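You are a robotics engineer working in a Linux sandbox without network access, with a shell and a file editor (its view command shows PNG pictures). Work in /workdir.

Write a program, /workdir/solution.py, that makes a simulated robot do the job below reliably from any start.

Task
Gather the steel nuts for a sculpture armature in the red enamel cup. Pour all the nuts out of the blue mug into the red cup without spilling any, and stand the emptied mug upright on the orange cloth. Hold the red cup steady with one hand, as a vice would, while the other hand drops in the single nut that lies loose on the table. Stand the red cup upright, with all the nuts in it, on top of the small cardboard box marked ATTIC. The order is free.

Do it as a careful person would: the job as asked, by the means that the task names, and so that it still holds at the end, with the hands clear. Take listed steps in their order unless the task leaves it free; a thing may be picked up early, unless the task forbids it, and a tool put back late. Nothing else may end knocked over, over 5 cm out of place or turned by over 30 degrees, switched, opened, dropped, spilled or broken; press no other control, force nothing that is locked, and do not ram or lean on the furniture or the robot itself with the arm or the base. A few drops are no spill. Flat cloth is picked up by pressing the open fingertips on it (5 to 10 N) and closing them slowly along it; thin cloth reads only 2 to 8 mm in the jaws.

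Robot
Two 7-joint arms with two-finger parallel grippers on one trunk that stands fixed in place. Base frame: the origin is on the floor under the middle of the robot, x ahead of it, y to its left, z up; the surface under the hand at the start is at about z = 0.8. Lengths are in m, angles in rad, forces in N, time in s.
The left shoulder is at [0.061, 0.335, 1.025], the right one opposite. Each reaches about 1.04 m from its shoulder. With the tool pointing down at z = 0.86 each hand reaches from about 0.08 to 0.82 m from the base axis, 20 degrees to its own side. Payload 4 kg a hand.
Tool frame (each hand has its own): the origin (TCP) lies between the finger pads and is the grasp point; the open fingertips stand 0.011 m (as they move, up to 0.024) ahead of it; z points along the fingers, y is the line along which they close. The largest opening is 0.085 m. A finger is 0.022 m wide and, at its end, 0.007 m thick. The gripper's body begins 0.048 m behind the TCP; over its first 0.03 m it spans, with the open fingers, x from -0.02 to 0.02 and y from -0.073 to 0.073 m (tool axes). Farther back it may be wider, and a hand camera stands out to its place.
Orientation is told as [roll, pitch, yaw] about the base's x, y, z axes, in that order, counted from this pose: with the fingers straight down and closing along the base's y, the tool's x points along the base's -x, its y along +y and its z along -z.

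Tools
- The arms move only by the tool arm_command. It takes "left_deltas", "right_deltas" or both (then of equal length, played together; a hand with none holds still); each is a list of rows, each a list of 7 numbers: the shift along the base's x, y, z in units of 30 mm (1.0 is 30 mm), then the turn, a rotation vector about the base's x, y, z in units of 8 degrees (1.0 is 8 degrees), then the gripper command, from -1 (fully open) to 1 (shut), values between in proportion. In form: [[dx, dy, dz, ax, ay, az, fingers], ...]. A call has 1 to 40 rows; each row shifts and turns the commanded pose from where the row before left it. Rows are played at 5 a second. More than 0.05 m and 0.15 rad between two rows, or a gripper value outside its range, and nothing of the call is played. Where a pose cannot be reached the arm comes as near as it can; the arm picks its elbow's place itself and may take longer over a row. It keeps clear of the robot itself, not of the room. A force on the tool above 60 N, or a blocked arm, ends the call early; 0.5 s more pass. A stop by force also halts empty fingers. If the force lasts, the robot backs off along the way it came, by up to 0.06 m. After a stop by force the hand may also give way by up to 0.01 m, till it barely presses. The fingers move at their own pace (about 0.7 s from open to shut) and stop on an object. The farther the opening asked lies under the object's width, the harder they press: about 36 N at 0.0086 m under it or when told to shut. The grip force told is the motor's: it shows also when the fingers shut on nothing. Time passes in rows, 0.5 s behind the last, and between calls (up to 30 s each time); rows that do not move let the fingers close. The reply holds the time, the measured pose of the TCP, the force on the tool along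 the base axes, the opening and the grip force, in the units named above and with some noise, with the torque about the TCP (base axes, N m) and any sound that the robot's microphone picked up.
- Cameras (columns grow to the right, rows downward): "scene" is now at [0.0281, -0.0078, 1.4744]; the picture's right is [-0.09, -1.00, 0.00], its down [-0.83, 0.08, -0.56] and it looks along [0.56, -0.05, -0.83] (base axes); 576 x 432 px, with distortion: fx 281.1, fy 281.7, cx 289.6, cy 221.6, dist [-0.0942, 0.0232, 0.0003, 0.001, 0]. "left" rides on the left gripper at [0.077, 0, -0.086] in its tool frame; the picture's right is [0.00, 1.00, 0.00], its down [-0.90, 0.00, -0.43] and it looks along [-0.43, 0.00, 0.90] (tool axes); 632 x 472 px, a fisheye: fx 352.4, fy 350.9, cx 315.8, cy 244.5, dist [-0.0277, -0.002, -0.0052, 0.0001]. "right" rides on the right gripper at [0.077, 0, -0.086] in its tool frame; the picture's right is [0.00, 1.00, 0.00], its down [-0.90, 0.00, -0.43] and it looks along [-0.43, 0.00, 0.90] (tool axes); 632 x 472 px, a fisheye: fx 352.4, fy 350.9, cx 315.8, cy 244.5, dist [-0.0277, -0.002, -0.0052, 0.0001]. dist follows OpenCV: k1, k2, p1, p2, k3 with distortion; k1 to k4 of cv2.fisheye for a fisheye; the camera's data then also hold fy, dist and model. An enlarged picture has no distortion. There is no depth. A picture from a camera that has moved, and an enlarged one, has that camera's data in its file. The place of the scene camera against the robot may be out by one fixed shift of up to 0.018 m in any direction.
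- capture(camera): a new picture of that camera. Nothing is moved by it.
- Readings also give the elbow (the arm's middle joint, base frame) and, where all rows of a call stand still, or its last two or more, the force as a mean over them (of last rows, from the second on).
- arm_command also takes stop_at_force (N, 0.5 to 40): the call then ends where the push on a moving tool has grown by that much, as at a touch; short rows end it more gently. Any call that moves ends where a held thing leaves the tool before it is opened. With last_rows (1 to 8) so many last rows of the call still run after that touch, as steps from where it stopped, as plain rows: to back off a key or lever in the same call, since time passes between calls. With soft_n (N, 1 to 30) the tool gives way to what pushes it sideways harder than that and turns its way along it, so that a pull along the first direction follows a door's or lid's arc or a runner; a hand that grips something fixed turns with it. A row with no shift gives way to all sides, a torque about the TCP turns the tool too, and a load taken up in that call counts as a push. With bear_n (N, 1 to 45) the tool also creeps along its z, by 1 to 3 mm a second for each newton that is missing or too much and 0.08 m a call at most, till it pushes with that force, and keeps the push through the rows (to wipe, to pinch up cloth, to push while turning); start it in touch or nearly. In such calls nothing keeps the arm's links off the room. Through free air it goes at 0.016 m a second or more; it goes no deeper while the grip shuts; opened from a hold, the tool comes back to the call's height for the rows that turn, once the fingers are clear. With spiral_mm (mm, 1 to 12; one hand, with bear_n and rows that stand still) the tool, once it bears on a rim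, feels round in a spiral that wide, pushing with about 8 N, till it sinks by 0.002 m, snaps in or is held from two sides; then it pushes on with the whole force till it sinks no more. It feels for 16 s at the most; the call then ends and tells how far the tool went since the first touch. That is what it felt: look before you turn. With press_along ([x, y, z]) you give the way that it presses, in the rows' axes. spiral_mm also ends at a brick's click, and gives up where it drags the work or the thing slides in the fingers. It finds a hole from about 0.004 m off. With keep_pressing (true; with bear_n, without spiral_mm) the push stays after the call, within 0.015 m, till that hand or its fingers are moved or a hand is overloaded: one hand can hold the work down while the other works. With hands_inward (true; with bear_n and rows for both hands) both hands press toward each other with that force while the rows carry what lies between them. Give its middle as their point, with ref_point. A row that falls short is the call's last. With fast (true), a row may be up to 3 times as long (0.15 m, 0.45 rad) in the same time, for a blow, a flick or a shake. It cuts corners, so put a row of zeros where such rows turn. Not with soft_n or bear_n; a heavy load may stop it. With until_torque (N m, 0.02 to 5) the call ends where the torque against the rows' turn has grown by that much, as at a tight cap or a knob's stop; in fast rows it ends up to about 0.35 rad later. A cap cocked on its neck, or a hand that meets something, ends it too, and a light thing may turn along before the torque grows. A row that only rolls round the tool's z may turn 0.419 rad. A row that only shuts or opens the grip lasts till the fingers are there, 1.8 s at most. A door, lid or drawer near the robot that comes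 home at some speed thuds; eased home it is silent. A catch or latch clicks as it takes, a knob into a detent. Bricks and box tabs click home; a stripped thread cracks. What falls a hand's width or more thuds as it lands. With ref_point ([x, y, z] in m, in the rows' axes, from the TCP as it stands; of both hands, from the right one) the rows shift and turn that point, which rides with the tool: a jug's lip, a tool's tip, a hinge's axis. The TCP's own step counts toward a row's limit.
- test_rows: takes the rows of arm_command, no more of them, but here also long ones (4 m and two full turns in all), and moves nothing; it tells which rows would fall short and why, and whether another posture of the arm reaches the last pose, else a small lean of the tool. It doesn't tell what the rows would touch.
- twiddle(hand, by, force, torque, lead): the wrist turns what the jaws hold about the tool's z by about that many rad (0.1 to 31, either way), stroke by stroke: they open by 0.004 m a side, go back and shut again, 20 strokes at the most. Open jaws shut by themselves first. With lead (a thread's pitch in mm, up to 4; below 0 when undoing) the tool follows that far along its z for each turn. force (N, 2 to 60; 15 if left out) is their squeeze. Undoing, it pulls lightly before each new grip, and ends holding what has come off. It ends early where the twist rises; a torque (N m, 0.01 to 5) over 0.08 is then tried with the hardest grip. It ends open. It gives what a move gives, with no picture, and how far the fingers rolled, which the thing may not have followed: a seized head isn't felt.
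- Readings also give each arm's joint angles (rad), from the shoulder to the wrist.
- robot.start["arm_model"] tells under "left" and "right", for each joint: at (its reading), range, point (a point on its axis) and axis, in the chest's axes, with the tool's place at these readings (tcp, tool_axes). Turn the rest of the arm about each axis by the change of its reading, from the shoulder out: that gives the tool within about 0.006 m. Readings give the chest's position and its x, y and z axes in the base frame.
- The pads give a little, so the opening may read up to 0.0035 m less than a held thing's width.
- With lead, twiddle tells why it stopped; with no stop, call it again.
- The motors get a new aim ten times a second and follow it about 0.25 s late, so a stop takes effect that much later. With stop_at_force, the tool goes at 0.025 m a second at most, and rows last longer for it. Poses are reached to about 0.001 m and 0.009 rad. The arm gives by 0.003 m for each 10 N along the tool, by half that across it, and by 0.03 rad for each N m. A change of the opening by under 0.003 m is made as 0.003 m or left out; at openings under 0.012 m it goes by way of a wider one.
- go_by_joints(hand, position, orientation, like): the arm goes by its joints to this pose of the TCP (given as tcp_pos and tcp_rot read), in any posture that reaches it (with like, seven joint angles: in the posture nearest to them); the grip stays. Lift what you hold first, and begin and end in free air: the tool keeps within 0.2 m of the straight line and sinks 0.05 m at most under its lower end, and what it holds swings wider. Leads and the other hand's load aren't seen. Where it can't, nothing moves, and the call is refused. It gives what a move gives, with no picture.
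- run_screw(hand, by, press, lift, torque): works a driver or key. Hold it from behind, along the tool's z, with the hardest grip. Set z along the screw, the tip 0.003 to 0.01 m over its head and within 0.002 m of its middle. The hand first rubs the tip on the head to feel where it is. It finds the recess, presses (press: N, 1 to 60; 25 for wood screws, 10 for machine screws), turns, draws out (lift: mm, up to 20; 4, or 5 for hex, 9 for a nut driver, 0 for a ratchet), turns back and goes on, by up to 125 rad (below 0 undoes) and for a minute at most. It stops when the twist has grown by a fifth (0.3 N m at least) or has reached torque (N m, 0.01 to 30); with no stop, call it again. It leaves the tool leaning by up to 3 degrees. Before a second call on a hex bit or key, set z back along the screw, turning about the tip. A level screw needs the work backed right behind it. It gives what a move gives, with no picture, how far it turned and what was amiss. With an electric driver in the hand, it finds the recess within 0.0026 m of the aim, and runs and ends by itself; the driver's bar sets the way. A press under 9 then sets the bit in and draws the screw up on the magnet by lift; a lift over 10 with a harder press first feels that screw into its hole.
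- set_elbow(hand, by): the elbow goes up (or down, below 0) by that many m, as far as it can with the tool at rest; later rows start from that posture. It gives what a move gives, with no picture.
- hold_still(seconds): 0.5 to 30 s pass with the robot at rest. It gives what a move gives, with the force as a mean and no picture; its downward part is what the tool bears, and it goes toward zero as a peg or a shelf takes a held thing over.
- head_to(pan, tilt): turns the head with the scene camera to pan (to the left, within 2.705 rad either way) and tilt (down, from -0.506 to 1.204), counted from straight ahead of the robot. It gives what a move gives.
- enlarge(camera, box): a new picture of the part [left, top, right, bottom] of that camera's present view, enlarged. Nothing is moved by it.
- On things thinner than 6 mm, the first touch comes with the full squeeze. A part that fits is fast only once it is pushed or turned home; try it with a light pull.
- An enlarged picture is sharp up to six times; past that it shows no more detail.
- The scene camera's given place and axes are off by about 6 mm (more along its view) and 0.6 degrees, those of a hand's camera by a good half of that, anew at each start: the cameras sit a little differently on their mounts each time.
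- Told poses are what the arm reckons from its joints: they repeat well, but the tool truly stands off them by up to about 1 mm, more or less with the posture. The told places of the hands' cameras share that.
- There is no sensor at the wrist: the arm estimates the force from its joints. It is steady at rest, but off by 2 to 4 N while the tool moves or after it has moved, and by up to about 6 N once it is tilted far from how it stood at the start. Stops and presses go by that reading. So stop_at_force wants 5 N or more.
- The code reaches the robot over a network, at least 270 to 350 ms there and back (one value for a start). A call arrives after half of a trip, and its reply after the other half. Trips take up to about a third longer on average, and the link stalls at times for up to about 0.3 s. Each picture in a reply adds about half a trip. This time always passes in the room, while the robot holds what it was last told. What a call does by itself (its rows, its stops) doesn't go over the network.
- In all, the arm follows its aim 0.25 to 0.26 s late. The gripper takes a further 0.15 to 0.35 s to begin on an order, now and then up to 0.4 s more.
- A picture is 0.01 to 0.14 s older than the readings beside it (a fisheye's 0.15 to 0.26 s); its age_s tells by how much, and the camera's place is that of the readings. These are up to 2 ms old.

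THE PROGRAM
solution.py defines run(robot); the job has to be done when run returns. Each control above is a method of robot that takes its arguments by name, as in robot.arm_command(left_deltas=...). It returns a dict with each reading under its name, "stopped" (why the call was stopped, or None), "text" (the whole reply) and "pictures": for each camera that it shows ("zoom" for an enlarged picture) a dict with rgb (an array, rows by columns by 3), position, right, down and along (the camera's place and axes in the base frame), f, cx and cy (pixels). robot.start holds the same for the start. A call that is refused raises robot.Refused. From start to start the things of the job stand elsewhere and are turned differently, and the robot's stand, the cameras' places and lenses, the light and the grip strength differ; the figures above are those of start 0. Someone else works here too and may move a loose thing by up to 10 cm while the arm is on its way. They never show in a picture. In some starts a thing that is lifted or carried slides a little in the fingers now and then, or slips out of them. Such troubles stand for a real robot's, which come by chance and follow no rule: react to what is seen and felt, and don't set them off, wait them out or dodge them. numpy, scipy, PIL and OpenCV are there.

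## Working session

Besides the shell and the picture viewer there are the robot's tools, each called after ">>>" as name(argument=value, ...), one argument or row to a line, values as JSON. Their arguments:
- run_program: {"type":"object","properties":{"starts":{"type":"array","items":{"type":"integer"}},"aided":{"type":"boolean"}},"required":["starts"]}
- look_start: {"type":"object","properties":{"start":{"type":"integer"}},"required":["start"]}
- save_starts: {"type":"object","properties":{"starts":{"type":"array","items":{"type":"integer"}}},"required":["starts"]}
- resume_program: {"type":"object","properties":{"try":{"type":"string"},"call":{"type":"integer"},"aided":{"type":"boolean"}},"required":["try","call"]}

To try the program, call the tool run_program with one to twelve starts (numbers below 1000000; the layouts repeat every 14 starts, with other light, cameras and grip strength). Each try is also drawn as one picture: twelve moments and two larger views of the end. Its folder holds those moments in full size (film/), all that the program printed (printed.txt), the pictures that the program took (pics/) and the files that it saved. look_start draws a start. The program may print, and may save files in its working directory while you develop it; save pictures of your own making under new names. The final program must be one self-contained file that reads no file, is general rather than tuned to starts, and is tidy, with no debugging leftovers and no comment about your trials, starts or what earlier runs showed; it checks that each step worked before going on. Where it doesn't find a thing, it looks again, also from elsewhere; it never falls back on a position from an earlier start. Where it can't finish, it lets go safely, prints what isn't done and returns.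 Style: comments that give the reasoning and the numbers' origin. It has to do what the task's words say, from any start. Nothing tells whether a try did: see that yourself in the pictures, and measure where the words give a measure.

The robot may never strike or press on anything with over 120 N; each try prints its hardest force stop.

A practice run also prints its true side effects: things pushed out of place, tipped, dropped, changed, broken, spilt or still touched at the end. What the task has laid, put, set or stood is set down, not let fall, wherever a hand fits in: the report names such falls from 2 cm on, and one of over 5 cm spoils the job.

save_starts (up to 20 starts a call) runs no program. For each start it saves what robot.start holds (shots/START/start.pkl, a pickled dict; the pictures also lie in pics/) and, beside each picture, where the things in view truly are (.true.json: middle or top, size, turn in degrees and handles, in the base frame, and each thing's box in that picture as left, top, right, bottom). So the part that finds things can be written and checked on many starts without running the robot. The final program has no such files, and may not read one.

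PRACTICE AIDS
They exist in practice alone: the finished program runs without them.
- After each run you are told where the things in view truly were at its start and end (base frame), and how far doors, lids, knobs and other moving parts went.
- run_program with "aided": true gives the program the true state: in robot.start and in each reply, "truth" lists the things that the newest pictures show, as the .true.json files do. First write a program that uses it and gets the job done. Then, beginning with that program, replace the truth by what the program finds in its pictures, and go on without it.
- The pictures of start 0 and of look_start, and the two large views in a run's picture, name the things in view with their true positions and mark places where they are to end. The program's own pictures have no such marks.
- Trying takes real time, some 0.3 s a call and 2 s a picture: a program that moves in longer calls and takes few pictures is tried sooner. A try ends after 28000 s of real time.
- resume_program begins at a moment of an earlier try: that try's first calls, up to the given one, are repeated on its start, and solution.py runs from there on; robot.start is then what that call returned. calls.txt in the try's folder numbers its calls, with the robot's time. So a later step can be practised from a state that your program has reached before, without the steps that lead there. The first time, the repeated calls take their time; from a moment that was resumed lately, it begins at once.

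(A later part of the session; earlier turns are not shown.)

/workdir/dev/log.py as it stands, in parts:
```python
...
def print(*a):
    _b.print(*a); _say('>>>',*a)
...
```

>>> run_program(
  starts=[128,130,131,134,135,137,139,142,144,145,153,158],
)

```text
start 128: the program ran to its end; ended at 346 s after 151 calls; force stops 0; side effects: none; picture: runs/015_start128/film.png
truly, at the start (base frame, m): mug middle [0.413, -0.082, 0.847], turned 90.0 degrees; enamel mug middle [0.279, 0.045, 0.84], turned -71.0 degrees; steel nut middle [0.413, -0.086, 0.811], turned 90.0 degrees; duster middle [0.627, -0.148, 0.801], its own corners [[0.722, -0.235, 0.801], [0.715, -0.058, 0.801], [0.538, -0.063, 0.801], [0.544, -0.24, 0.801]], 100% lying open; steel nut middle [0.324, -0.076, 0.804], turned -20.0 degrees; stored box middle [0.721, 0.053, 0.85], turned 169.0 degrees; moisture meter switch middle [0.433, 0.243, 0.833], slid to 0.0 (shut 0.0, open 0.022); cash box key middle [0.535, -0.4, 0.901], turned 90.0 degrees; moisture meter middle [0.452, 0.202, 0.812], turned -70.0 degrees; stuffed envelope middle [0.433, -0.3, 0.812], turned -90.0 degrees; cash box lock middle [0.535, -0.4, 0.877], turned to -0.0 degrees (shut 0.0, open 90.0); stuffed envelope middle [0.433, -0.3, 0.804], turned -90.0 degrees; cash box lid middle [0.588, -0.4, 0.878], turned to -0.0 degrees (shut 0.0, open 100.0); cash box middle [0.59, -0.4, 0.83], turned -90.0 degrees; stored box middle [0.713, 0.35, 0.85], turned -90.0 degrees
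truly, at the end (base frame, m): mug middle [0.651, -0.148, 0.848], turned 12.0 degrees; enamel mug middle [0.739, 0.063, 0.94], turned 6.0 degrees; duster middle [0.627, -0.148, 0.801], its own corners [[0.722, -0.235, 0.801], [0.715, -0.058, 0.801], [0.538, -0.063, 0.801], [0.544, -0.24, 0.801]], 100% lying open; stored box middle [0.721, 0.053, 0.85], turned 169.0 degrees; cash box key middle [0.535, -0.4, 0.901], turned 90.0 degrees; cash box lid middle [0.588, -0.4, 0.878], turned to -0.0 degrees (shut 0.0, open 100.0); stuffed envelope middle [0.433, -0.3, 0.812], turned -90.0 degrees; cash box middle [0.59, -0.4, 0.83], turned -90.0 degrees; moisture meter switch middle [0.433, 0.243, 0.833], slid to 0.0 (shut 0.0, open 0.022); stuffed envelope middle [0.433, -0.3, 0.804], turned -90.0 degrees; moisture meter middle [0.452, 0.202, 0.812], turned -70.0 degrees; stored box middle [0.713, 0.35, 0.85], turned -90.0 degrees
truly, parts that move: moisture meter switch slides from 0 (shut) to 22 (open) mm: 0 at the start, 0 to 0 on the way, 0 at the end; cash box lock turns from 0 (shut) to 90 (open) degrees: -0 at the start, -0 to -0 on the way, -0 at the end; cash box lid turns from 0 (shut) to 100 (open) degrees: -0 at the start, -0 to -0 on the way, -0 at the end
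Setback: the nut is out of sight
All steps are done.

start 130: the program ran to its end; ended at 401 s after 181 calls; force stops 0; side effects: none; picture: runs/015_start130/film.png
truly, at the start (base frame, m): mug middle [0.328, 0.018, 0.847], turned 90.0 degrees; enamel mug middle [0.328, 0.185, 0.84], turned 90.0 degrees; steel nut middle [0.328, 0.014, 0.811], turned 90.0 degrees; steel nut middle [0.328, -0.014, 0.811], turned 90.0 degrees; duster middle [0.677, -0.048, 0.801], its own corners [[0.772, -0.135, 0.801], [0.765, 0.042, 0.801], [0.588, 0.036, 0.801], [0.594, -0.14, 0.801]], 100% lying open; steel nut middle [0.55, -0.029, 0.804], turned 137.0 degrees; stored box middle [0.571, 0.183, 0.85], turned -59.0 degrees; stuffed envelope middle [0.348, -0.2, 0.812], turned -90.0 degrees; stuffed envelope middle [0.348, -0.2, 0.804], turned -90.0 degrees; cash box key middle [0.585, -0.3, 0.901], turned 90.0 degrees; moisture meter switch middle [0.348, 0.343, 0.833], slid to 0.0 (shut 0.0, open 0.022); moisture meter middle [0.367, 0.302, 0.812], turned -70.0 degrees; cash box lid middle [0.638, -0.3, 0.878], turned to -0.0 degrees (shut 0.0, open 100.0)
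truly, at the end (base frame, m): mug middle [0.713, -0.075, 0.848], turned -27.0 degrees; enamel mug middle [0.583, 0.208, 0.94], turned 63.0 degrees; duster middle [0.677, -0.048, 0.801], its own corners [[0.772, -0.135, 0.801], [0.765, 0.042, 0.801], [0.588, 0.037, 0.801], [0.594, -0.14, 0.801]], 100% lying open; stored box middle [0.571, 0.183, 0.85], turned -59.0 degrees; cash box key middle [0.585, -0.3, 0.901], turned 90.0 degrees; cash box lock middle [0.585, -0.3, 0.877], turned to -0.0 degrees (shut 0.0, open 90.0); moisture meter switch middle [0.348, 0.343, 0.833], slid to 0.0 (shut 0.0, open 0.022); stored box middle [0.628, 0.45, 0.85], turned -90.0 degrees; cash box lid middle [0.638, -0.3, 0.878], turned to -0.0 degrees (shut 0.0, open 100.0); moisture meter middle [0.367, 0.302, 0.812], turned -70.0 degrees; cash box middle [0.64, -0.3, 0.83], turned -90.0 degrees; stuffed envelope middle [0.348, -0.2, 0.812], turned -90.0 degrees; stuffed envelope middle [0.348, -0.2, 0.804], turned -90.0 degrees
truly, parts that move: moisture meter switch slides from 0 (shut) to 22 (open) mm: 0 at the start, 0 to 0 on the way, 0 at the end; cash box lid turns from 0 (shut) to 100 (open) degrees: -0 at the start, -0 to -0 on the way, -0 at the end; cash box lock turns from 0 (shut) to 90 (open) degrees: -0 at the start, -0 to -0 on the way, -0 at the end
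Setback: the right hand did not get there: stopped in row 6 (right hand): the held thing left the tool; the commanded pose is now the measured one
All steps are done.

start 131: the program ran to its end; ended at 339 s after 155 calls; force stops 0; side effects: none; picture: runs/015_start131/film.png
truly, at the start (base frame, m): mug middle [0.443, -0.082, 0.847], turned 90.0 degrees; enamel mug middle [0.366, 0.115, 0.84], turned 110.0 degrees; steel nut middle [0.443, -0.086, 0.811], turned 90.0 degrees; steel nut middle [0.443, -0.114, 0.811], turned 90.0 degrees; duster middle [0.677, -0.148, 0.801], its own corners [[0.772, -0.235, 0.801], [0.765, -0.058, 0.801], [0.588, -0.063, 0.801], [0.594, -0.24, 0.801]], 100% lying open; steel nut middle [0.526, 0.022, 0.804], turned 116.0 degrees; stored box middle [0.802, 0.114, 0.85], turned -92.0 degrees; stuffed envelope middle [0.463, -0.3, 0.812], turned -90.0 degrees; moisture meter switch middle [0.463, 0.243, 0.833], slid to 0.0 (shut 0.0, open 0.022); stuffed envelope middle [0.463, -0.3, 0.804], turned -90.0 degrees; moisture meter middle [0.482, 0.202, 0.812], turned -70.0 degrees; cash box key middle [0.585, -0.4, 0.901], turned 90.0 degrees
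truly, at the end (base frame, m): mug middle [0.708, -0.151, 0.848], turned 14.0 degrees; enamel mug middle [0.786, 0.112, 0.94], turned -177.0 degrees; duster middle [0.677, -0.148, 0.801], its own corners [[0.772, -0.235, 0.801], [0.765, -0.058, 0.801], [0.588, -0.063, 0.801], [0.594, -0.24, 0.801]], 100% lying open; stored box middle [0.802, 0.114, 0.85], turned -92.0 degrees; cash box key middle [0.585, -0.4, 0.901], turned 90.0 degrees; cash box lock middle [0.585, -0.4, 0.877], turned to -0.0 degrees (shut 0.0, open 90.0); cash box lid middle [0.638, -0.4, 0.878], turned to -0.0 degrees (shut 0.0, open 100.0); stuffed envelope middle [0.463, -0.3, 0.812], turned -90.0 degrees; moisture meter switch middle [0.463, 0.243, 0.833], slid to 0.0 (shut 0.0, open 0.022); stuffed envelope middle [0.463, -0.3, 0.804], turned -90.0 degrees; cash box middle [0.64, -0.4, 0.83], turned -90.0 degrees; moisture meter middle [0.482, 0.202, 0.812], turned -70.0 degrees; stored box middle [0.743, 0.35, 0.85], turned -90.0 degrees
truly, parts that move: moisture meter switch slides from 0 (shut) to 22 (open) mm: 0 at the start, 0 to 0 on the way, 0 at the end; cash box lid turns from 0 (shut) to 100 (open) degrees: -0 at the start, -0 to -0 on the way, -0 at the end; cash box lock turns from 0 (shut) to 90 (open) degrees: -0 at the start, -0 to -0 on the way, -0 at the end
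Setback: the jaws missed the nut
All steps are done.

start 134: the program ran to its end; ended at 313 s after 138 calls; force stops 0; side effects: none; picture: runs/015_start134/film.png
truly, at the start (base frame, m): mug middle [0.428, -0.032, 0.847], turned 90.0 degrees; enamel mug middle [0.318, 0.052, 0.84], turned 95.0 degrees; steel nut middle [0.428, -0.036, 0.811], turned 90.0 degrees; duster middle [0.677, -0.098, 0.801], its own corners [[0.772, -0.185, 0.801], [0.765, -0.008, 0.801], [0.588, -0.014, 0.801], [0.594, -0.19, 0.801]], 100% lying open; steel nut middle [0.601, 0.103, 0.804], turned -170.0 degrees; stored box middle [0.728, 0.14, 0.85], turned -90.0 degrees; cash box key middle [0.585, -0.35, 0.901], turned 90.0 degrees; stuffed envelope middle [0.448, -0.25, 0.812], turned -90.0 degrees; stuffed envelope middle [0.448, -0.25, 0.804], turned -90.0 degrees; cash box lid middle [0.638, -0.35, 0.878], turned to -0.0 degrees (shut 0.0, open 100.0); moisture meter switch middle [0.448, 0.293, 0.833], slid to 0.0 (shut 0.0, open 0.022); moisture meter middle [0.467, 0.252, 0.812], turned -70.0 degrees; cash box middle [0.64, -0.35, 0.83], turned -90.0 degrees
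truly, at the end (base frame, m): mug middle [0.699, -0.115, 0.848], turned -14.0 degrees; enamel mug middle [0.715, 0.14, 0.94], turned 177.0 degrees; duster middle [0.677, -0.098, 0.801], its own corners [[0.772, -0.185, 0.801], [0.765, -0.008, 0.801], [0.588, -0.014, 0.801], [0.594, -0.19, 0.801]], 100% lying open; stored box middle [0.728, 0.14, 0.85], turned -90.0 degrees; cash box key middle [0.585, -0.35, 0.901], turned 90.0 degrees; cash box lock middle [0.585, -0.35, 0.877], turned to -0.0 degrees (shut 0.0, open 90.0); moisture meter switch middle [0.448, 0.293, 0.833], slid to 0.0 (shut 0.0, open 0.022); cash box lid middle [0.638, -0.35, 0.878], turned to -0.0 degrees (shut 0.0, open 100.0); moisture meter middle [0.467, 0.252, 0.812], turned -70.0 degrees; stuffed envelope middle [0.448, -0.25, 0.812], turned -90.0 degrees; stuffed envelope middle [0.448, -0.25, 0.804], turned -90.0 degrees; cash box middle [0.64, -0.35, 0.83], turned -90.0 degrees; stored box middle [0.728, 0.4, 0.85], turned -90.0 degrees
truly, parts that move: cash box lid turns from 0 (shut) to 100 (open) degrees: -0 at the start, -0 to -0 on the way, -0 at the end; moisture meter switch slides from 0 (shut) to 22 (open) mm: 0 at the start, 0 to 0 on the way, 0 at the end; cash box lock turns from 0 (shut) to 90 (open) degrees: -0 at the start, -0 to -0 on the way, -0 at the end
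All steps are done.

start 135: the program ran to its end; ended at 346 s after 162 calls; force stops 0; side effects: none; picture: runs/015_start135/film.png
truly, at the start (base frame, m): mug middle [0.457, -0.032, 0.847], turned 90.0 degrees; enamel mug middle [0.353, 0.176, 0.84], turned -28.0 degrees; steel nut middle [0.457, -0.036, 0.811], turned 90.0 degrees; steel nut middle [0.457, -0.064, 0.811], turned 90.0 degrees; duster middle [0.677, -0.098, 0.801], its own corners [[0.772, -0.185, 0.801], [0.765, -0.008, 0.801], [0.588, -0.014, 0.801], [0.594, -0.19, 0.801]], 100% lying open; steel nut middle [0.594, 0.01, 0.804], turned -35.0 degrees; stored box middle [0.774, 0.127, 0.85], turned 88.0 degrees; cash box key middle [0.585, -0.35, 0.901], turned 90.0 degrees; stuffed envelope middle [0.477, -0.25, 0.812], turned -90.0 degrees; stuffed envelope middle [0.477, -0.25, 0.804], turned -90.0 degrees; cash box lid middle [0.638, -0.35, 0.878], turned to -0.0 degrees (shut 0.0, open 100.0); cash box middle [0.64, -0.35, 0.83], turned -90.0 degrees
truly, at the end (base frame, m): mug middle [0.704, -0.101, 0.848], turned -1.0 degrees; enamel mug middle [0.781, 0.137, 0.94], turned 41.0 degrees; duster middle [0.676, -0.098, 0.801], its own corners [[0.772, -0.185, 0.801], [0.764, -0.008, 0.801], [0.587, -0.014, 0.801], [0.594, -0.191, 0.801]], 100% lying open; stored box middle [0.774, 0.127, 0.85], turned 88.0 degrees; cash box key middle [0.585, -0.35, 0.901], turned 90.0 degrees; cash box lock middle [0.585, -0.35, 0.877], turned to -0.0 degrees (shut 0.0, open 90.0); cash box lid middle [0.638, -0.35, 0.878], turned to -0.0 degrees (shut 0.0, open 100.0); moisture meter switch middle [0.477, 0.293, 0.833], slid to 0.0 (shut 0.0, open 0.022); moisture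 meter middle [0.496, 0.252, 0.812], turned -70.0 degrees; stuffed envelope middle [0.477, -0.25, 0.812], turned -90.0 degrees; stuffed envelope middle [0.477, -0.25, 0.804], turned -90.0 degrees; cash box middle [0.64, -0.35, 0.83], turned -90.0 degrees; stored box middle [0.757, 0.4, 0.85], turned -90.0 degrees
truly, parts that move: cash box lid turns from 0 (shut) to 100 (open) degrees: -0 at the start, -0 to -0 on the way, -0 at the end; moisture meter switch slides from 0 (shut) to 22 (open) mm: 0 at the start, 0 to 0 on the way, 0 at the end; cash box lock turns from 0 (shut) to 90 (open) degrees: -0 at the start, -0 to -0 on the way, -0 at the end
Setback: the right hand did not get there: stopped in row 8 (right hand): the held thing left the tool; the commanded pose is now the measured one
All steps are done.

start 137: the program ran to its end; ended at 313 s after 138 calls; force stops 0; side effects: none; picture: runs/015_start137/film.png
truly, at the start (base frame, m): mug middle [0.401, -0.032, 0.847], turned 90.0 degrees; enamel mug middle [0.456, 0.093, 0.84], turned -11.0 degrees; steel nut middle [0.401, -0.036, 0.811], turned 90.0 degrees; steel nut middle [0.401, -0.064, 0.811], turned 90.0 degrees; duster middle [0.727, -0.098, 0.801], its own corners [[0.822, -0.185, 0.801], [0.815, -0.008, 0.801], [0.638, -0.014, 0.801], [0.644, -0.19, 0.801]], 100% lying open; steel nut middle [0.566, 0.082, 0.804], turned -123.0 degrees; stored box middle [0.769, 0.155, 0.85], turned 100.0 degrees; moisture meter switch middle [0.421, 0.293, 0.833], slid to 0.0 (shut 0.0, open 0.022); moisture meter middle [0.44, 0.252, 0.812], turned -70.0 degrees; stuffed envelope middle [0.421, -0.25, 0.812], turned -90.0 degrees; stuffed envelope middle [0.421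, -0.25, 0.804], turned -90.0 degrees; cash box key middle [0.635, -0.35, 0.901], turned 90.0 degrees
truly, at the end (base frame, m): mug middle [0.751, -0.099, 0.848], turned 1.0 degrees; enamel mug middle [0.783, 0.168, 0.94], turned 27.0 degrees; duster middle [0.727, -0.098, 0.801], its own corners [[0.822, -0.185, 0.801], [0.815, -0.008, 0.801], [0.638, -0.014, 0.801], [0.644, -0.19, 0.801]], 100% lying open; stored box middle [0.769, 0.155, 0.85], turned 99.0 degrees; cash box key middle [0.635, -0.35, 0.901], turned 90.0 degrees; cash box lock middle [0.635, -0.35, 0.877], turned to -0.0 degrees (shut 0.0, open 90.0); moisture meter switch middle [0.421, 0.293, 0.833], slid to 0.0 (shut 0.0, open 0.022); moisture meter middle [0.44, 0.252, 0.812], turned -70.0 degrees; cash box lid middle [0.688, -0.35, 0.878], turned to -0.0 degrees (shut 0.0, open 100.0); stuffed envelope middle [0.421, -0.25, 0.812], turned -90.0 degrees; stuffed envelope middle [0.421, -0.25, 0.804], turned -90.0 degrees; stored box middle [0.701, 0.4, 0.85], turned -90.0 degrees; cash box middle [0.69, -0.35, 0.83], turned -90.0 degrees
truly, parts that move: moisture meter switch slides from 0 (shut) to 22 (open) mm: 0 at the start, 0 to 0 on the way, 0 at the end; cash box lid turns from 0 (shut) to 100 (open) degrees: -0 at the start, -0 to -0 on the way, -0 at the end; cash box lock turns from 0 (shut) to 90 (open) degrees: -0 at the start, -0 to -0 on the way, -0 at the end
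All steps are done.

start 139: the program ran to its end; ended at 318 s after 138 calls; force stops 0; side effects: none; picture: runs/015_start139/film.png
truly, at the start (base frame, m): mug middle [0.43, 0.014, 0.847], turned 90.0 degrees; enamel mug middle [0.436, 0.144, 0.84], turned 14.0 degrees; steel nut middle [0.43, 0.01, 0.811], turned 90.0 degrees; duster middle [0.727, -0.098, 0.801], its own corners [[0.822, -0.185, 0.801], [0.815, -0.008, 0.801], [0.638, -0.014, 0.801], [0.644, -0.19, 0.801]], 100% lying open; steel nut middle [0.558, 0.086, 0.804], turned 168.0 degrees; stored box middle [0.647, 0.228, 0.85], turned -177.0 degrees; moisture meter switch middle [0.45, 0.339, 0.833], slid to 0.0 (shut 0.0, open 0.022); moisture meter middle [0.469, 0.298, 0.812], turned -70.0 degrees; stuffed envelope middle [0.45, -0.204, 0.812], turned -90.0 degrees; stuffed envelope middle [0.45, -0.204, 0.804], turned -90.0 degrees
truly, at the end (base frame, m): mug middle [0.749, -0.104, 0.848], turned -1.0 degrees; enamel mug middle [0.653, 0.248, 0.94], turned 67.0 degrees; duster middle [0.727, -0.098, 0.801], its own corners [[0.822, -0.185, 0.801], [0.815, -0.008, 0.801], [0.638, -0.014, 0.801], [0.644, -0.19, 0.801]], 100% lying open; stored box middle [0.647, 0.228, 0.85], turned -177.0 degrees; cash box key middle [0.635, -0.35, 0.901], turned 90.0 degrees; moisture meter switch middle [0.45, 0.339, 0.833], slid to 0.0 (shut 0.0, open 0.022); cash box lock middle [0.635, -0.35, 0.877], turned to -0.0 degrees (shut 0.0, open 90.0); moisture meter middle [0.469, 0.298, 0.812], turned -70.0 degrees; cash box lid middle [0.688, -0.35, 0.878], turned to -0.0 degrees (shut 0.0, open 100.0); stuffed envelope middle [0.45, -0.204, 0.812], turned -90.0 degrees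; stuffed envelope middle [0.45, -0.204, 0.804], turned -90.0 degrees; stored box middle [0.73, 0.446, 0.85], turned -90.0 degrees; cash box middle [0.69, -0.35, 0.83], turned -90.0 degrees
truly, parts that move: moisture meter switch slides from 0 (shut) to 22 (open) mm: 0 at the start, 0 to 0 on the way, 0 at the end; cash box lid turns from 0 (shut) to 100 (open) degrees: -0 at the start, -0 to -0 on the way, -0 at the end; cash box lock turns from 0 (shut) to 90 (open) degrees: -0 at the start, -0 to -0 on the way, -0 at the end
All steps are done.

start 142: the program ran to its end; ended at 327 s after 138 calls; force stops 0; side effects: none; picture: runs/015_start142/film.png
truly, at the start (base frame, m): mug middle [0.413, -0.082, 0.847], turned 90.0 degrees; enamel mug middle [0.279, 0.045, 0.84], turned -71.0 degrees; steel nut middle [0.413, -0.086, 0.811], turned 90.0 degrees; steel nut middle [0.413, -0.114, 0.811], turned 90.0 degrees; duster middle [0.627, -0.148, 0.801], its own corners [[0.722, -0.235, 0.801], [0.715, -0.058, 0.801], [0.538, -0.063, 0.801], [0.544, -0.24, 0.801]], 100% lying open; steel nut middle [0.324, -0.076, 0.804], turned -20.0 degrees; stored box middle [0.721, 0.053, 0.85], turned 169.0 degrees; cash box key middle [0.535, -0.4, 0.901], turned 90.0 degrees; stuffed envelope middle [0.433, -0.3, 0.812], turned -90.0 degrees; stuffed envelope middle [0.433, -0.3, 0.804], turned -90.0 degrees; cash box lid middle [0.588, -0.4, 0.878], turned to -0.0 degrees (shut 0.0, open 100.0); moisture meter switch middle [0.433, 0.243, 0.833], slid to 0.0 (shut 0.0, open 0.022); moisture meter middle [0.452, 0.202, 0.812], turned -70.0 degrees; cash box middle [0.59, -0.4, 0.83], turned -90.0 degrees
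truly, at the end (base frame, m): mug middle [0.644, -0.152, 0.848], turned 15.0 degrees; enamel mug middle [0.739, 0.058, 0.94], turned -1.0 degrees; duster middle [0.627, -0.148, 0.801], its own corners [[0.722, -0.235, 0.801], [0.715, -0.058, 0.801], [0.538, -0.063, 0.801], [0.544, -0.24, 0.801]], 100% lying open; stored box middle [0.721, 0.053, 0.85], turned 169.0 degrees; cash box key middle [0.535, -0.4, 0.901], turned 90.0 degrees; cash box lid middle [0.588, -0.4, 0.878], turned to -0.0 degrees (shut 0.0, open 100.0); stuffed envelope middle [0.433, -0.3, 0.812], turned -90.0 degrees; cash box middle [0.59, -0.4, 0.83], turned -90.0 degrees; moisture meter switch middle [0.433, 0.243, 0.833], slid to 0.0 (shut 0.0, open 0.022); stuffed envelope middle [0.433, -0.3, 0.804], turned -90.0 degrees; moisture meter middle [0.452, 0.202, 0.812], turned -70.0 degrees; stored box middle [0.713, 0.35, 0.85], turned -90.0 degrees
truly, parts that move: cash box lid turns from 0 (shut) to 100 (open) degrees: -0 at the start, -0 to -0 on the way, -0 at the end; moisture meter switch slides from 0 (shut) to 22 (open) mm: 0 at the start, 0 to 0 on the way, 0 at the end; cash box lock turns from 0 (shut) to 90 (open) degrees: -0 at the start, -0 to -0 on the way, -0 at the end
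All steps are done.

start 144: the program ran to its end; ended at 312 s after 138 calls; force stops 0; side effects: none; picture: runs/015_start144/film.png
truly, at the start (base frame, m): mug middle [0.328, 0.018, 0.847], turned 90.0 degrees; enamel mug middle [0.328, 0.185, 0.84], turned 90.0 degrees; steel nut middle [0.328, 0.014, 0.811], turned 90.0 degrees; steel nut middle [0.328, -0.014, 0.811], turned 90.0 degrees; duster middle [0.677, -0.048, 0.801], its own corners [[0.772, -0.135, 0.801], [0.765, 0.042, 0.801], [0.588, 0.036, 0.801], [0.594, -0.14, 0.801]], 100% lying open; steel nut middle [0.55, -0.029, 0.804], turned 137.0 degrees; stored box middle [0.571, 0.183, 0.85], turned -59.0 degrees; stuffed envelope middle [0.348, -0.2, 0.812], turned -90.0 degrees; stuffed envelope middle [0.348, -0.2, 0.804], turned -90.0 degrees; moisture meter switch middle [0.348, 0.343, 0.833], slid to 0.0 (shut 0.0, open 0.022); cash box key middle [0.585, -0.3, 0.901], turned 90.0 degrees; moisture meter middle [0.367, 0.302, 0.812], turned -70.0 degrees; cash box lid middle [0.638, -0.3, 0.878], turned to -0.0 degrees (shut 0.0, open 100.0)
truly, at the end (base frame, m): mug middle [0.702, -0.063, 0.848], turned -30.0 degrees; enamel mug middle [0.581, 0.209, 0.94], turned 60.0 degrees; duster middle [0.677, -0.048, 0.801], its own corners [[0.772, -0.135, 0.801], [0.765, 0.042, 0.801], [0.588, 0.036, 0.801], [0.594, -0.14, 0.801]], 100% lying open; stored box middle [0.571, 0.183, 0.85], turned -59.0 degrees; cash box key middle [0.585, -0.3, 0.901], turned 90.0 degrees; cash box lock middle [0.585, -0.3, 0.877], turned to -0.0 degrees (shut 0.0, open 90.0); moisture meter switch middle [0.348, 0.343, 0.833], slid to 0.0 (shut 0.0, open 0.022); stored box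 middle [0.628, 0.45, 0.85], turned -90.0 degrees; cash box lid middle [0.638, -0.3, 0.878], turned to -0.0 degrees (shut 0.0, open 100.0); moisture meter middle [0.367, 0.302, 0.812], turned -70.0 degrees; cash box middle [0.64, -0.3, 0.83], turned -90.0 degrees; stuffed envelope middle [0.348, -0.2, 0.812], turned -90.0 degrees; stuffed envelope middle [0.348, -0.2, 0.804], turned -90.0 degrees
truly, parts that move: moisture meter switch slides from 0 (shut) to 22 (open) mm: 0 at the start, 0 to 0 on the way, 0 at the end; cash box lid turns from 0 (shut) to 100 (open) degrees: -0 at the start, -0 to -0 on the way, -0 at the end; cash box lock turns from 0 (shut) to 90 (open) degrees: -0 at the start, -0 to -0 on the way, -0 at the end
All steps are done.

start 145: the program ran to its end; ended at 309 s after 138 calls; force stops 0; side effects: none; picture: runs/015_start145/film.png
truly, at the start (base frame, m): mug middle [0.443, -0.082, 0.847], turned 90.0 degrees; enamel mug middle [0.366, 0.115, 0.84], turned 110.0 degrees; steel nut middle [0.443, -0.086, 0.811], turned 90.0 degrees; steel nut middle [0.443, -0.114, 0.811], turned 90.0 degrees; duster middle [0.677, -0.148, 0.801], its own corners [[0.772, -0.235, 0.801], [0.765, -0.058, 0.801], [0.588, -0.064, 0.801], [0.594, -0.24, 0.801]], 100% lying open; steel nut middle [0.526, 0.022, 0.804], turned 116.0 degrees; stored box middle [0.802, 0.114, 0.85], turned -92.0 degrees; moisture meter switch middle [0.463, 0.243, 0.833], slid to 0.0 (shut 0.0, open 0.022); moisture meter middle [0.482, 0.202, 0.812], turned -70.0 degrees; stuffed envelope middle [0.463, -0.3, 0.812], turned -90.0 degrees; stuffed envelope middle [0.463, -0.3, 0.804], turned -90.0 degrees
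truly, at the end (base frame, m): mug middle [0.699, -0.139, 0.848], turned 15.0 degrees; enamel mug middle [0.792, 0.119, 0.94], turned -178.0 degrees; duster middle [0.677, -0.148, 0.801], its own corners [[0.772, -0.235, 0.801], [0.765, -0.058, 0.801], [0.588, -0.064, 0.801], [0.594, -0.24, 0.801]], 100% lying open; stored box middle [0.802, 0.114, 0.85], turned -92.0 degrees; cash box key middle [0.585, -0.4, 0.901], turned 90.0 degrees; cash box lock middle [0.585, -0.4, 0.877], turned to -0.0 degrees (shut 0.0, open 90.0); cash box lid middle [0.638, -0.4, 0.878], turned to -0.0 degrees (shut 0.0, open 100.0); stuffed envelope middle [0.463, -0.3, 0.812], turned -90.0 degrees; moisture meter switch middle [0.463, 0.243, 0.833], slid to 0.0 (shut 0.0, open 0.022); stuffed envelope middle [0.463, -0.3, 0.804], turned -90.0 degrees; cash box middle [0.64, -0.4, 0.83], turned -90.0 degrees; moisture meter middle [0.482, 0.202, 0.812], turned -70.0 degrees; stored box middle [0.743, 0.35, 0.85], turned -90.0 degrees
truly, parts that move: moisture meter switch slides from 0 (shut) to 22 (open) mm: 0 at the start, 0 to 0 on the way, 0 at the end; cash box lid turns from 0 (shut) to 100 (open) degrees: -0 at the start, -0 to -0 on the way, -0 at the end; cash box lock turns from 0 (shut) to 90 (open) degrees: -0 at the start, -0 to -0 on the way, -0 at the end
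All steps are done.

start 153: the program ran to its end; ended at 305 s after 138 calls; force stops 0; side effects: none; picture: runs/015_start153/film.png
truly, at the start (base frame, m): mug middle [0.43, 0.014, 0.847], turned 90.0 degrees; enamel mug middle [0.436, 0.144, 0.84], turned 14.0 degrees; steel nut middle [0.43, 0.01, 0.811], turned 90.0 degrees; duster middle [0.727, -0.098, 0.801], its own corners [[0.822, -0.185, 0.801], [0.815, -0.008, 0.801], [0.638, -0.013, 0.801], [0.644, -0.19, 0.801]], 100% lying open; steel nut middle [0.558, 0.086, 0.804], turned 168.0 degrees; stored box middle [0.647, 0.228, 0.85], turned -177.0 degrees; stuffed envelope middle [0.45, -0.204, 0.812], turned -90.0 degrees; stuffed envelope middle [0.45, -0.204, 0.804], turned -90.0 degrees; moisture meter switch middle [0.45, 0.339, 0.833], slid to 0.0 (shut 0.0, open 0.022)
truly, at the end (base frame, m): mug middle [0.759, -0.095, 0.848], turned 15.0 degrees; enamel mug middle [0.649, 0.249, 0.94], turned 73.0 degrees; duster middle [0.727, -0.098, 0.801], its own corners [[0.822, -0.185, 0.801], [0.815, -0.008, 0.801], [0.638, -0.013, 0.801], [0.644, -0.19, 0.801]], 100% lying open; stored box middle [0.647, 0.228, 0.85], turned -177.0 degrees; cash box key middle [0.635, -0.35, 0.901], turned 90.0 degrees; moisture meter switch middle [0.45, 0.339, 0.833], slid to 0.0 (shut 0.0, open 0.022); cash box lock middle [0.635, -0.35, 0.877], turned to -0.0 degrees (shut 0.0, open 90.0); moisture meter middle [0.469, 0.298, 0.812], turned -70.0 degrees; cash box lid middle [0.688, -0.35, 0.878], turned to -0.0 degrees (shut 0.0, open 100.0); stuffed envelope middle [0.45, -0.204, 0.812], turned -90.0 degrees; stuffed envelope middle [0.45, -0.204, 0.804], turned -90.0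 degrees; stored box middle [0.73, 0.446, 0.85], turned -90.0 degrees; cash box middle [0.69, -0.35, 0.83], turned -90.0 degrees
truly, parts that move: moisture meter switch slides from 0 (shut) to 22 (open) mm: 0 at the start, 0 to 0 on the way, 0 at the end; cash box lid turns from 0 (shut) to 100 (open) degrees: -0 at the start, -0 to -0 on the way, -0 at the end; cash box lock turns from 0 (shut) to 90 (open) degrees: -0 at the start, -0 to -0 on the way, -0 at the end
All steps are done.

start 158: the program ran to its end; ended at 312 s after 139 calls; force stops 0; side effects: none; picture: runs/015_start158/film.png
truly, at the start (base frame, m): mug middle [0.328, 0.018, 0.847], turned 90.0 degrees; enamel mug middle [0.328, 0.185, 0.84], turned 90.0 degrees; steel nut middle [0.328, 0.014, 0.811], turned 90.0 degrees; steel nut middle [0.328, -0.014, 0.811], turned 90.0 degrees; duster middle [0.677, -0.048, 0.801], its own corners [[0.772, -0.135, 0.801], [0.765, 0.042, 0.801], [0.588, 0.036, 0.801], [0.594, -0.14, 0.801]], 100% lying open; steel nut middle [0.55, -0.029, 0.804], turned 137.0 degrees; stored box middle [0.571, 0.183, 0.85], turned -59.0 degrees; stuffed envelope middle [0.348, -0.2, 0.812], turned -90.0 degrees; moisture meter switch middle [0.348, 0.343, 0.833], slid to 0.0 (shut 0.0, open 0.022); stuffed envelope middle [0.348, -0.2, 0.804], turned -90.0 degrees; moisture meter middle [0.367, 0.302, 0.812], turned -70.0 degrees; cash box key middle [0.585, -0.3, 0.901], turned 90.0 degrees
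truly, at the end (base frame, m): mug middle [0.709, -0.075, 0.848], turned -26.0 degrees; enamel mug middle [0.584, 0.212, 0.94], turned 58.0 degrees; duster middle [0.677, -0.048, 0.801], its own corners [[0.772, -0.135, 0.801], [0.765, 0.042, 0.801], [0.588, 0.036, 0.801], [0.594, -0.14, 0.801]], 100% lying open; stored box middle [0.571, 0.183, 0.85], turned -59.0 degrees; cash box key middle [0.585, -0.3, 0.901], turned 90.0 degrees; cash box lock middle [0.585, -0.3, 0.877], turned to -0.0 degrees (shut 0.0, open 90.0); moisture meter switch middle [0.348, 0.343, 0.833], slid to 0.0 (shut 0.0, open 0.022); stored box middle [0.628, 0.45, 0.85], turned -90.0 degrees; cash box lid middle [0.638, -0.3, 0.878], turned to -0.0 degrees (shut 0.0, open 100.0); moisture meter middle [0.367, 0.302, 0.812], turned -70.0 degrees; cash box middle [0.64, -0.3, 0.83], turned -90.0 degrees; stuffed envelope middle [0.348, -0.2, 0.812], turned -90.0 degrees; stuffed envelope middle [0.348, -0.2, 0.804], turned -90.0 degrees
truly, parts that move: moisture meter switch slides from 0 (shut) to 22 (open) mm: 0 at the start, 0 to 0 on the way, 0 at the end; cash box lid turns from 0 (shut) to 100 (open) degrees: -0 at the start, -0 to -0 on the way, -0 at the end; cash box lock turns from 0 (shut) to 90 (open) degrees: -0 at the start, -0 to -0 on the way, -0 at the end
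All steps are done.
```

```bash
cd /workdir && ls runs | tail -20 && OMP_NUM_THREADS=1 python3 dev/inside.py 'runs/015*' && ls runs/015_start130 runs/015_start135
```

```text
012_start118
012_start119
012_start120
012_start121
012_start122
012_start123
013_start114
014_start114
015_start128
015_start130
015_start131
015_start134
015_start135
015_start137
015_start139
015_start142
015_start144
015_start145
015_start153
015_start158
runs/015_start130:
calls.txt
film
film.png
pics
printed.txt
solution.py

runs/015_start135:
calls.txt
film
film.png
pics
printed.txt
solution.py
```

View /workdir/dev/m.png

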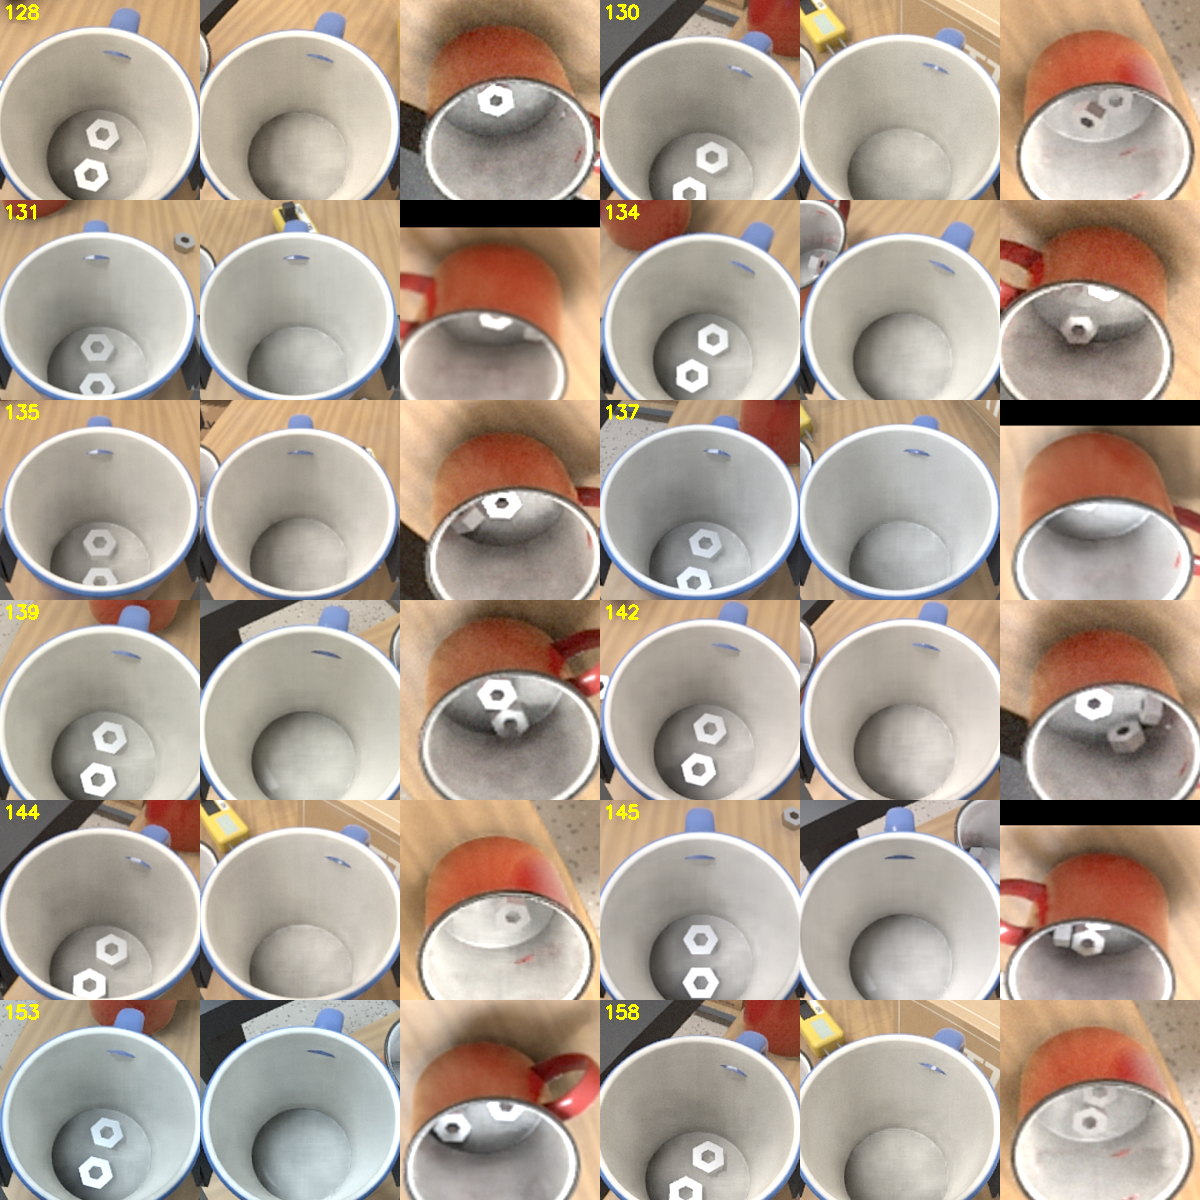

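```bash
cd /workdir && cmp solution.py runs/015_start130/solution.py && echo same; for s in 128 130 131 135; do echo "== $s"; cat runs/015_start$s/printed.txt | head -40; done; cat dev/inside.py
```

```text
same
== 128
Setback: the nut is out of sight
All steps are done.
== 130
Setback: the right hand did not get there: stopped in row 6 (right hand): the held thing left the tool; the commanded pose is now the measured one
All steps are done.
== 131
Setback: the jaws missed the nut
All steps are done.
== 135
Setback: the right hand did not get there: stopped in row 8 (right hand): the held thing left the tool; the commanded pose is now the measured one
All steps are done.
# montage per unaided run: mug before pour | mug after pour | best view into the cup after the nut went in
import sys,glob,os,json,re,cv2,numpy as np
exec(open('/workdir/src/a_head.py').read()); exec(open('/workdir/src/b_see.py').read())
def calls(r): return [l.split()[3] for l in open(r+'/calls.txt') if l[0].isdigit()]
def pic(f):
    d=json.load(open(f[:-4]+'.json')); d['rgb']=cv2.imread(f)[...,::-1]; return d
def lift(im):
    g=np.percentile(im,97); return np.clip(255*(im/max(g,1))**0.7,0,255).astype(np.uint8)
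def crop(im,c,h,size=200):
    M=np.float32([[size/2/h,0,size/2-c[0]*size/2/h],[0,size/2/h,size/2-c[1]*size/2/h]]); return lift(cv2.warpAffine(im,M,(size,size),flags=cv2.INTER_CUBIC))
tiles=[]
for r in sorted(glob.glob(sys.argv[1])):
    C=calls(r); P=sorted(f for f in glob.glob(r+'/pics/*.png') if not os.path.basename(f).startswith('000'))
    at=dict(zip([i for i,c in enumerate(C) if c=='capture'],P))
    pour=[i for i in range(len(C)-2) if C[i]=='hold_still' and C[i+1]=='arm_command' and C[i+2]=='capture'][0]
    t=max(i for i in range(pour) if C[i]=='test_rows')
    row=[crop(pic(at[t-3])['rgb'],(316,290),130),crop(pic(at[pour+2])['rgb'],(316,290),130)]
    # the cup's place before it is lifted: from the survey before the last grasp
    t=max(i for i in range(len(C)) if C[i]=='test_rows')
    s=max(i for i in range(t) if C[i:i+3]==['capture']*3 and C[i-1]=='go_by_joints')
    V=[View(pic(at[s+k])) for k in range(3)]
    V=[View(v.lens,v.wood()[:2]-WOOD) for v in V]
    cup=find_vessel(V,CUP,[]).foot+[0,0,.01]
    best=[]
    for i in at:
        if s<=i<t:
            v=View(pic(at[i])); e=v.origin-cup; u=v.pixels(cup)
            if 0<u[0]<v.image.shape[1] and 0<u[1]<v.image.shape[0]:
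                best.append((np.hypot(*e[:2])/e[2]+.8*np.linalg.norm(e),i,u,v.lens['f']*.06/np.linalg.norm(e)))
    for _,i,u,h in sorted(best,key=lambda b:b[0])[:1]: row.append(crop(pic(at[i])['rgb'],u,h))
    row=np.hstack(row); cv2.putText(row,r.split('start')[1],(3,18),0,.6,(255,255,0),2); tiles.append(row)
if len(tiles)%2: tiles.append(tiles[0]*0)
cv2.imwrite('/workdir/dev/m.png',np.vstack([np.hstack(tiles[i:i+2]) for i in range(0,len(tiles),2)])[...,::-1])
```

```bash
cd /workdir && for s in 130 135; do echo "== $s"; grep -n -i -B3 -A3 "left the tool\|stopped" runs/015_start$s/calls.txt | head -40; done; head -5 runs/015_start130/calls.txt; ls runs/015_start137/film runs/015_start137/pics | head -80
```

```text
== 130
== 135
1 4.7 s go_by_joints
2 9.8 s go_by_joints
3 10.1 s capture
4 10.7 s capture
5 11.4 s capture
runs/015_start137/film:
00_0s.png
01_44s.png
02_59s.png
03_72s.png
04_90s.png
05_103s.png
06_134s.png
07_155s.png
08_200s.png
09_249s.png
10_282s.png
11_313s.png

runs/015_start137/pics:
000_left.json
000_left.png
000_right.json
000_right.png
000_scene.json
000_scene.png
004_scene.json
004_scene.png
005_left.json
005_left.png
006_right.json
006_right.png
009_left.json
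009_left.png
010_right.json
010_right.png
012_left.json
012_left.png
013_right.json
013_right.png
016_left.json
016_left.png
017_right.json
017_right.png
021_left.json
021_left.png
022_right.json
022_right.png
023_right.json
023_right.png
024_left.json
024_left.png
025_scene.json
025_scene.png
029_right.json
029_right.png
030_left.json
030_left.png
031_scene.json
031_scene.png
033_right.json
033_right.png
035_left.json
035_left.png
036_scene.json
036_scene.png
038_right.json
038_right.png
040_left.json
040_left.png
041_scene.json
041_scene.png
047_right.json
047_right.png
048_right.json
048_right.png
049_left.json
049_left.png
050_scene.json
050_scene.png
054_right.json
054_right.png
055_left.json
055_left.png
056_scene.json
```

View /workdir/runs/015_start137/film.png

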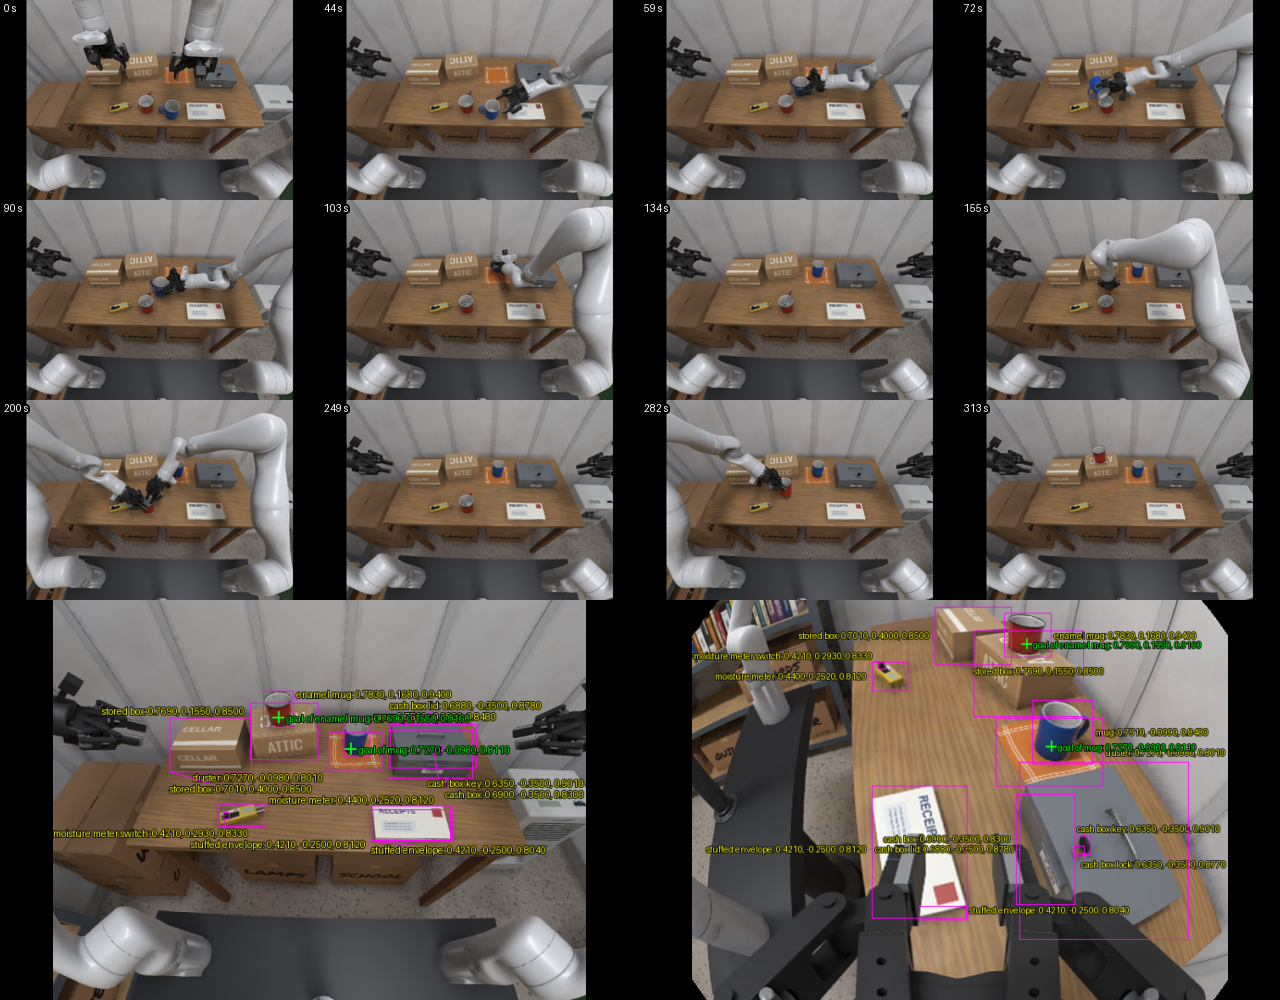

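```bash
cd /workdir && cat > dev/sheet.py <<'EOF'
import sys,glob,os,cv2,numpy as np
r,cam,a,b,out=sys.argv[1],sys.argv[2],int(sys.argv[3]),int(sys.argv[4]),sys.argv[5]
F=[f for f in sorted(glob.glob(r+'/pics/*.png')) if any(c in f for c in cam.split(',')) and a<=int(os.path.basename(f)[:3])<=b]
T=[]
for f in F:
    im=cv2.resize(cv2.imread(f),(316,236),interpolation=cv2.INTER_AREA); cv2.putText(im,os.path.basename(f)[:-4],(3,16),0,.5,(0,255,255),2); T.append(im)
while len(T)%5: T.append(T[0]*0)
cv2.imwrite(out,np.vstack([np.hstack(T[i:i+5]) for i in range(0,len(T),5)])); print(len(F))
EOF
python3 dev/sheet.py runs/015_start130 right 18 130 dev/s130.png; python3 dev/sheet.py runs/015_start135 right 18 140 dev/s135.png; python3 dev/sheet.py runs/015_start137 right,left 40 200 dev/s137.png
```

```text
20
23
41
```

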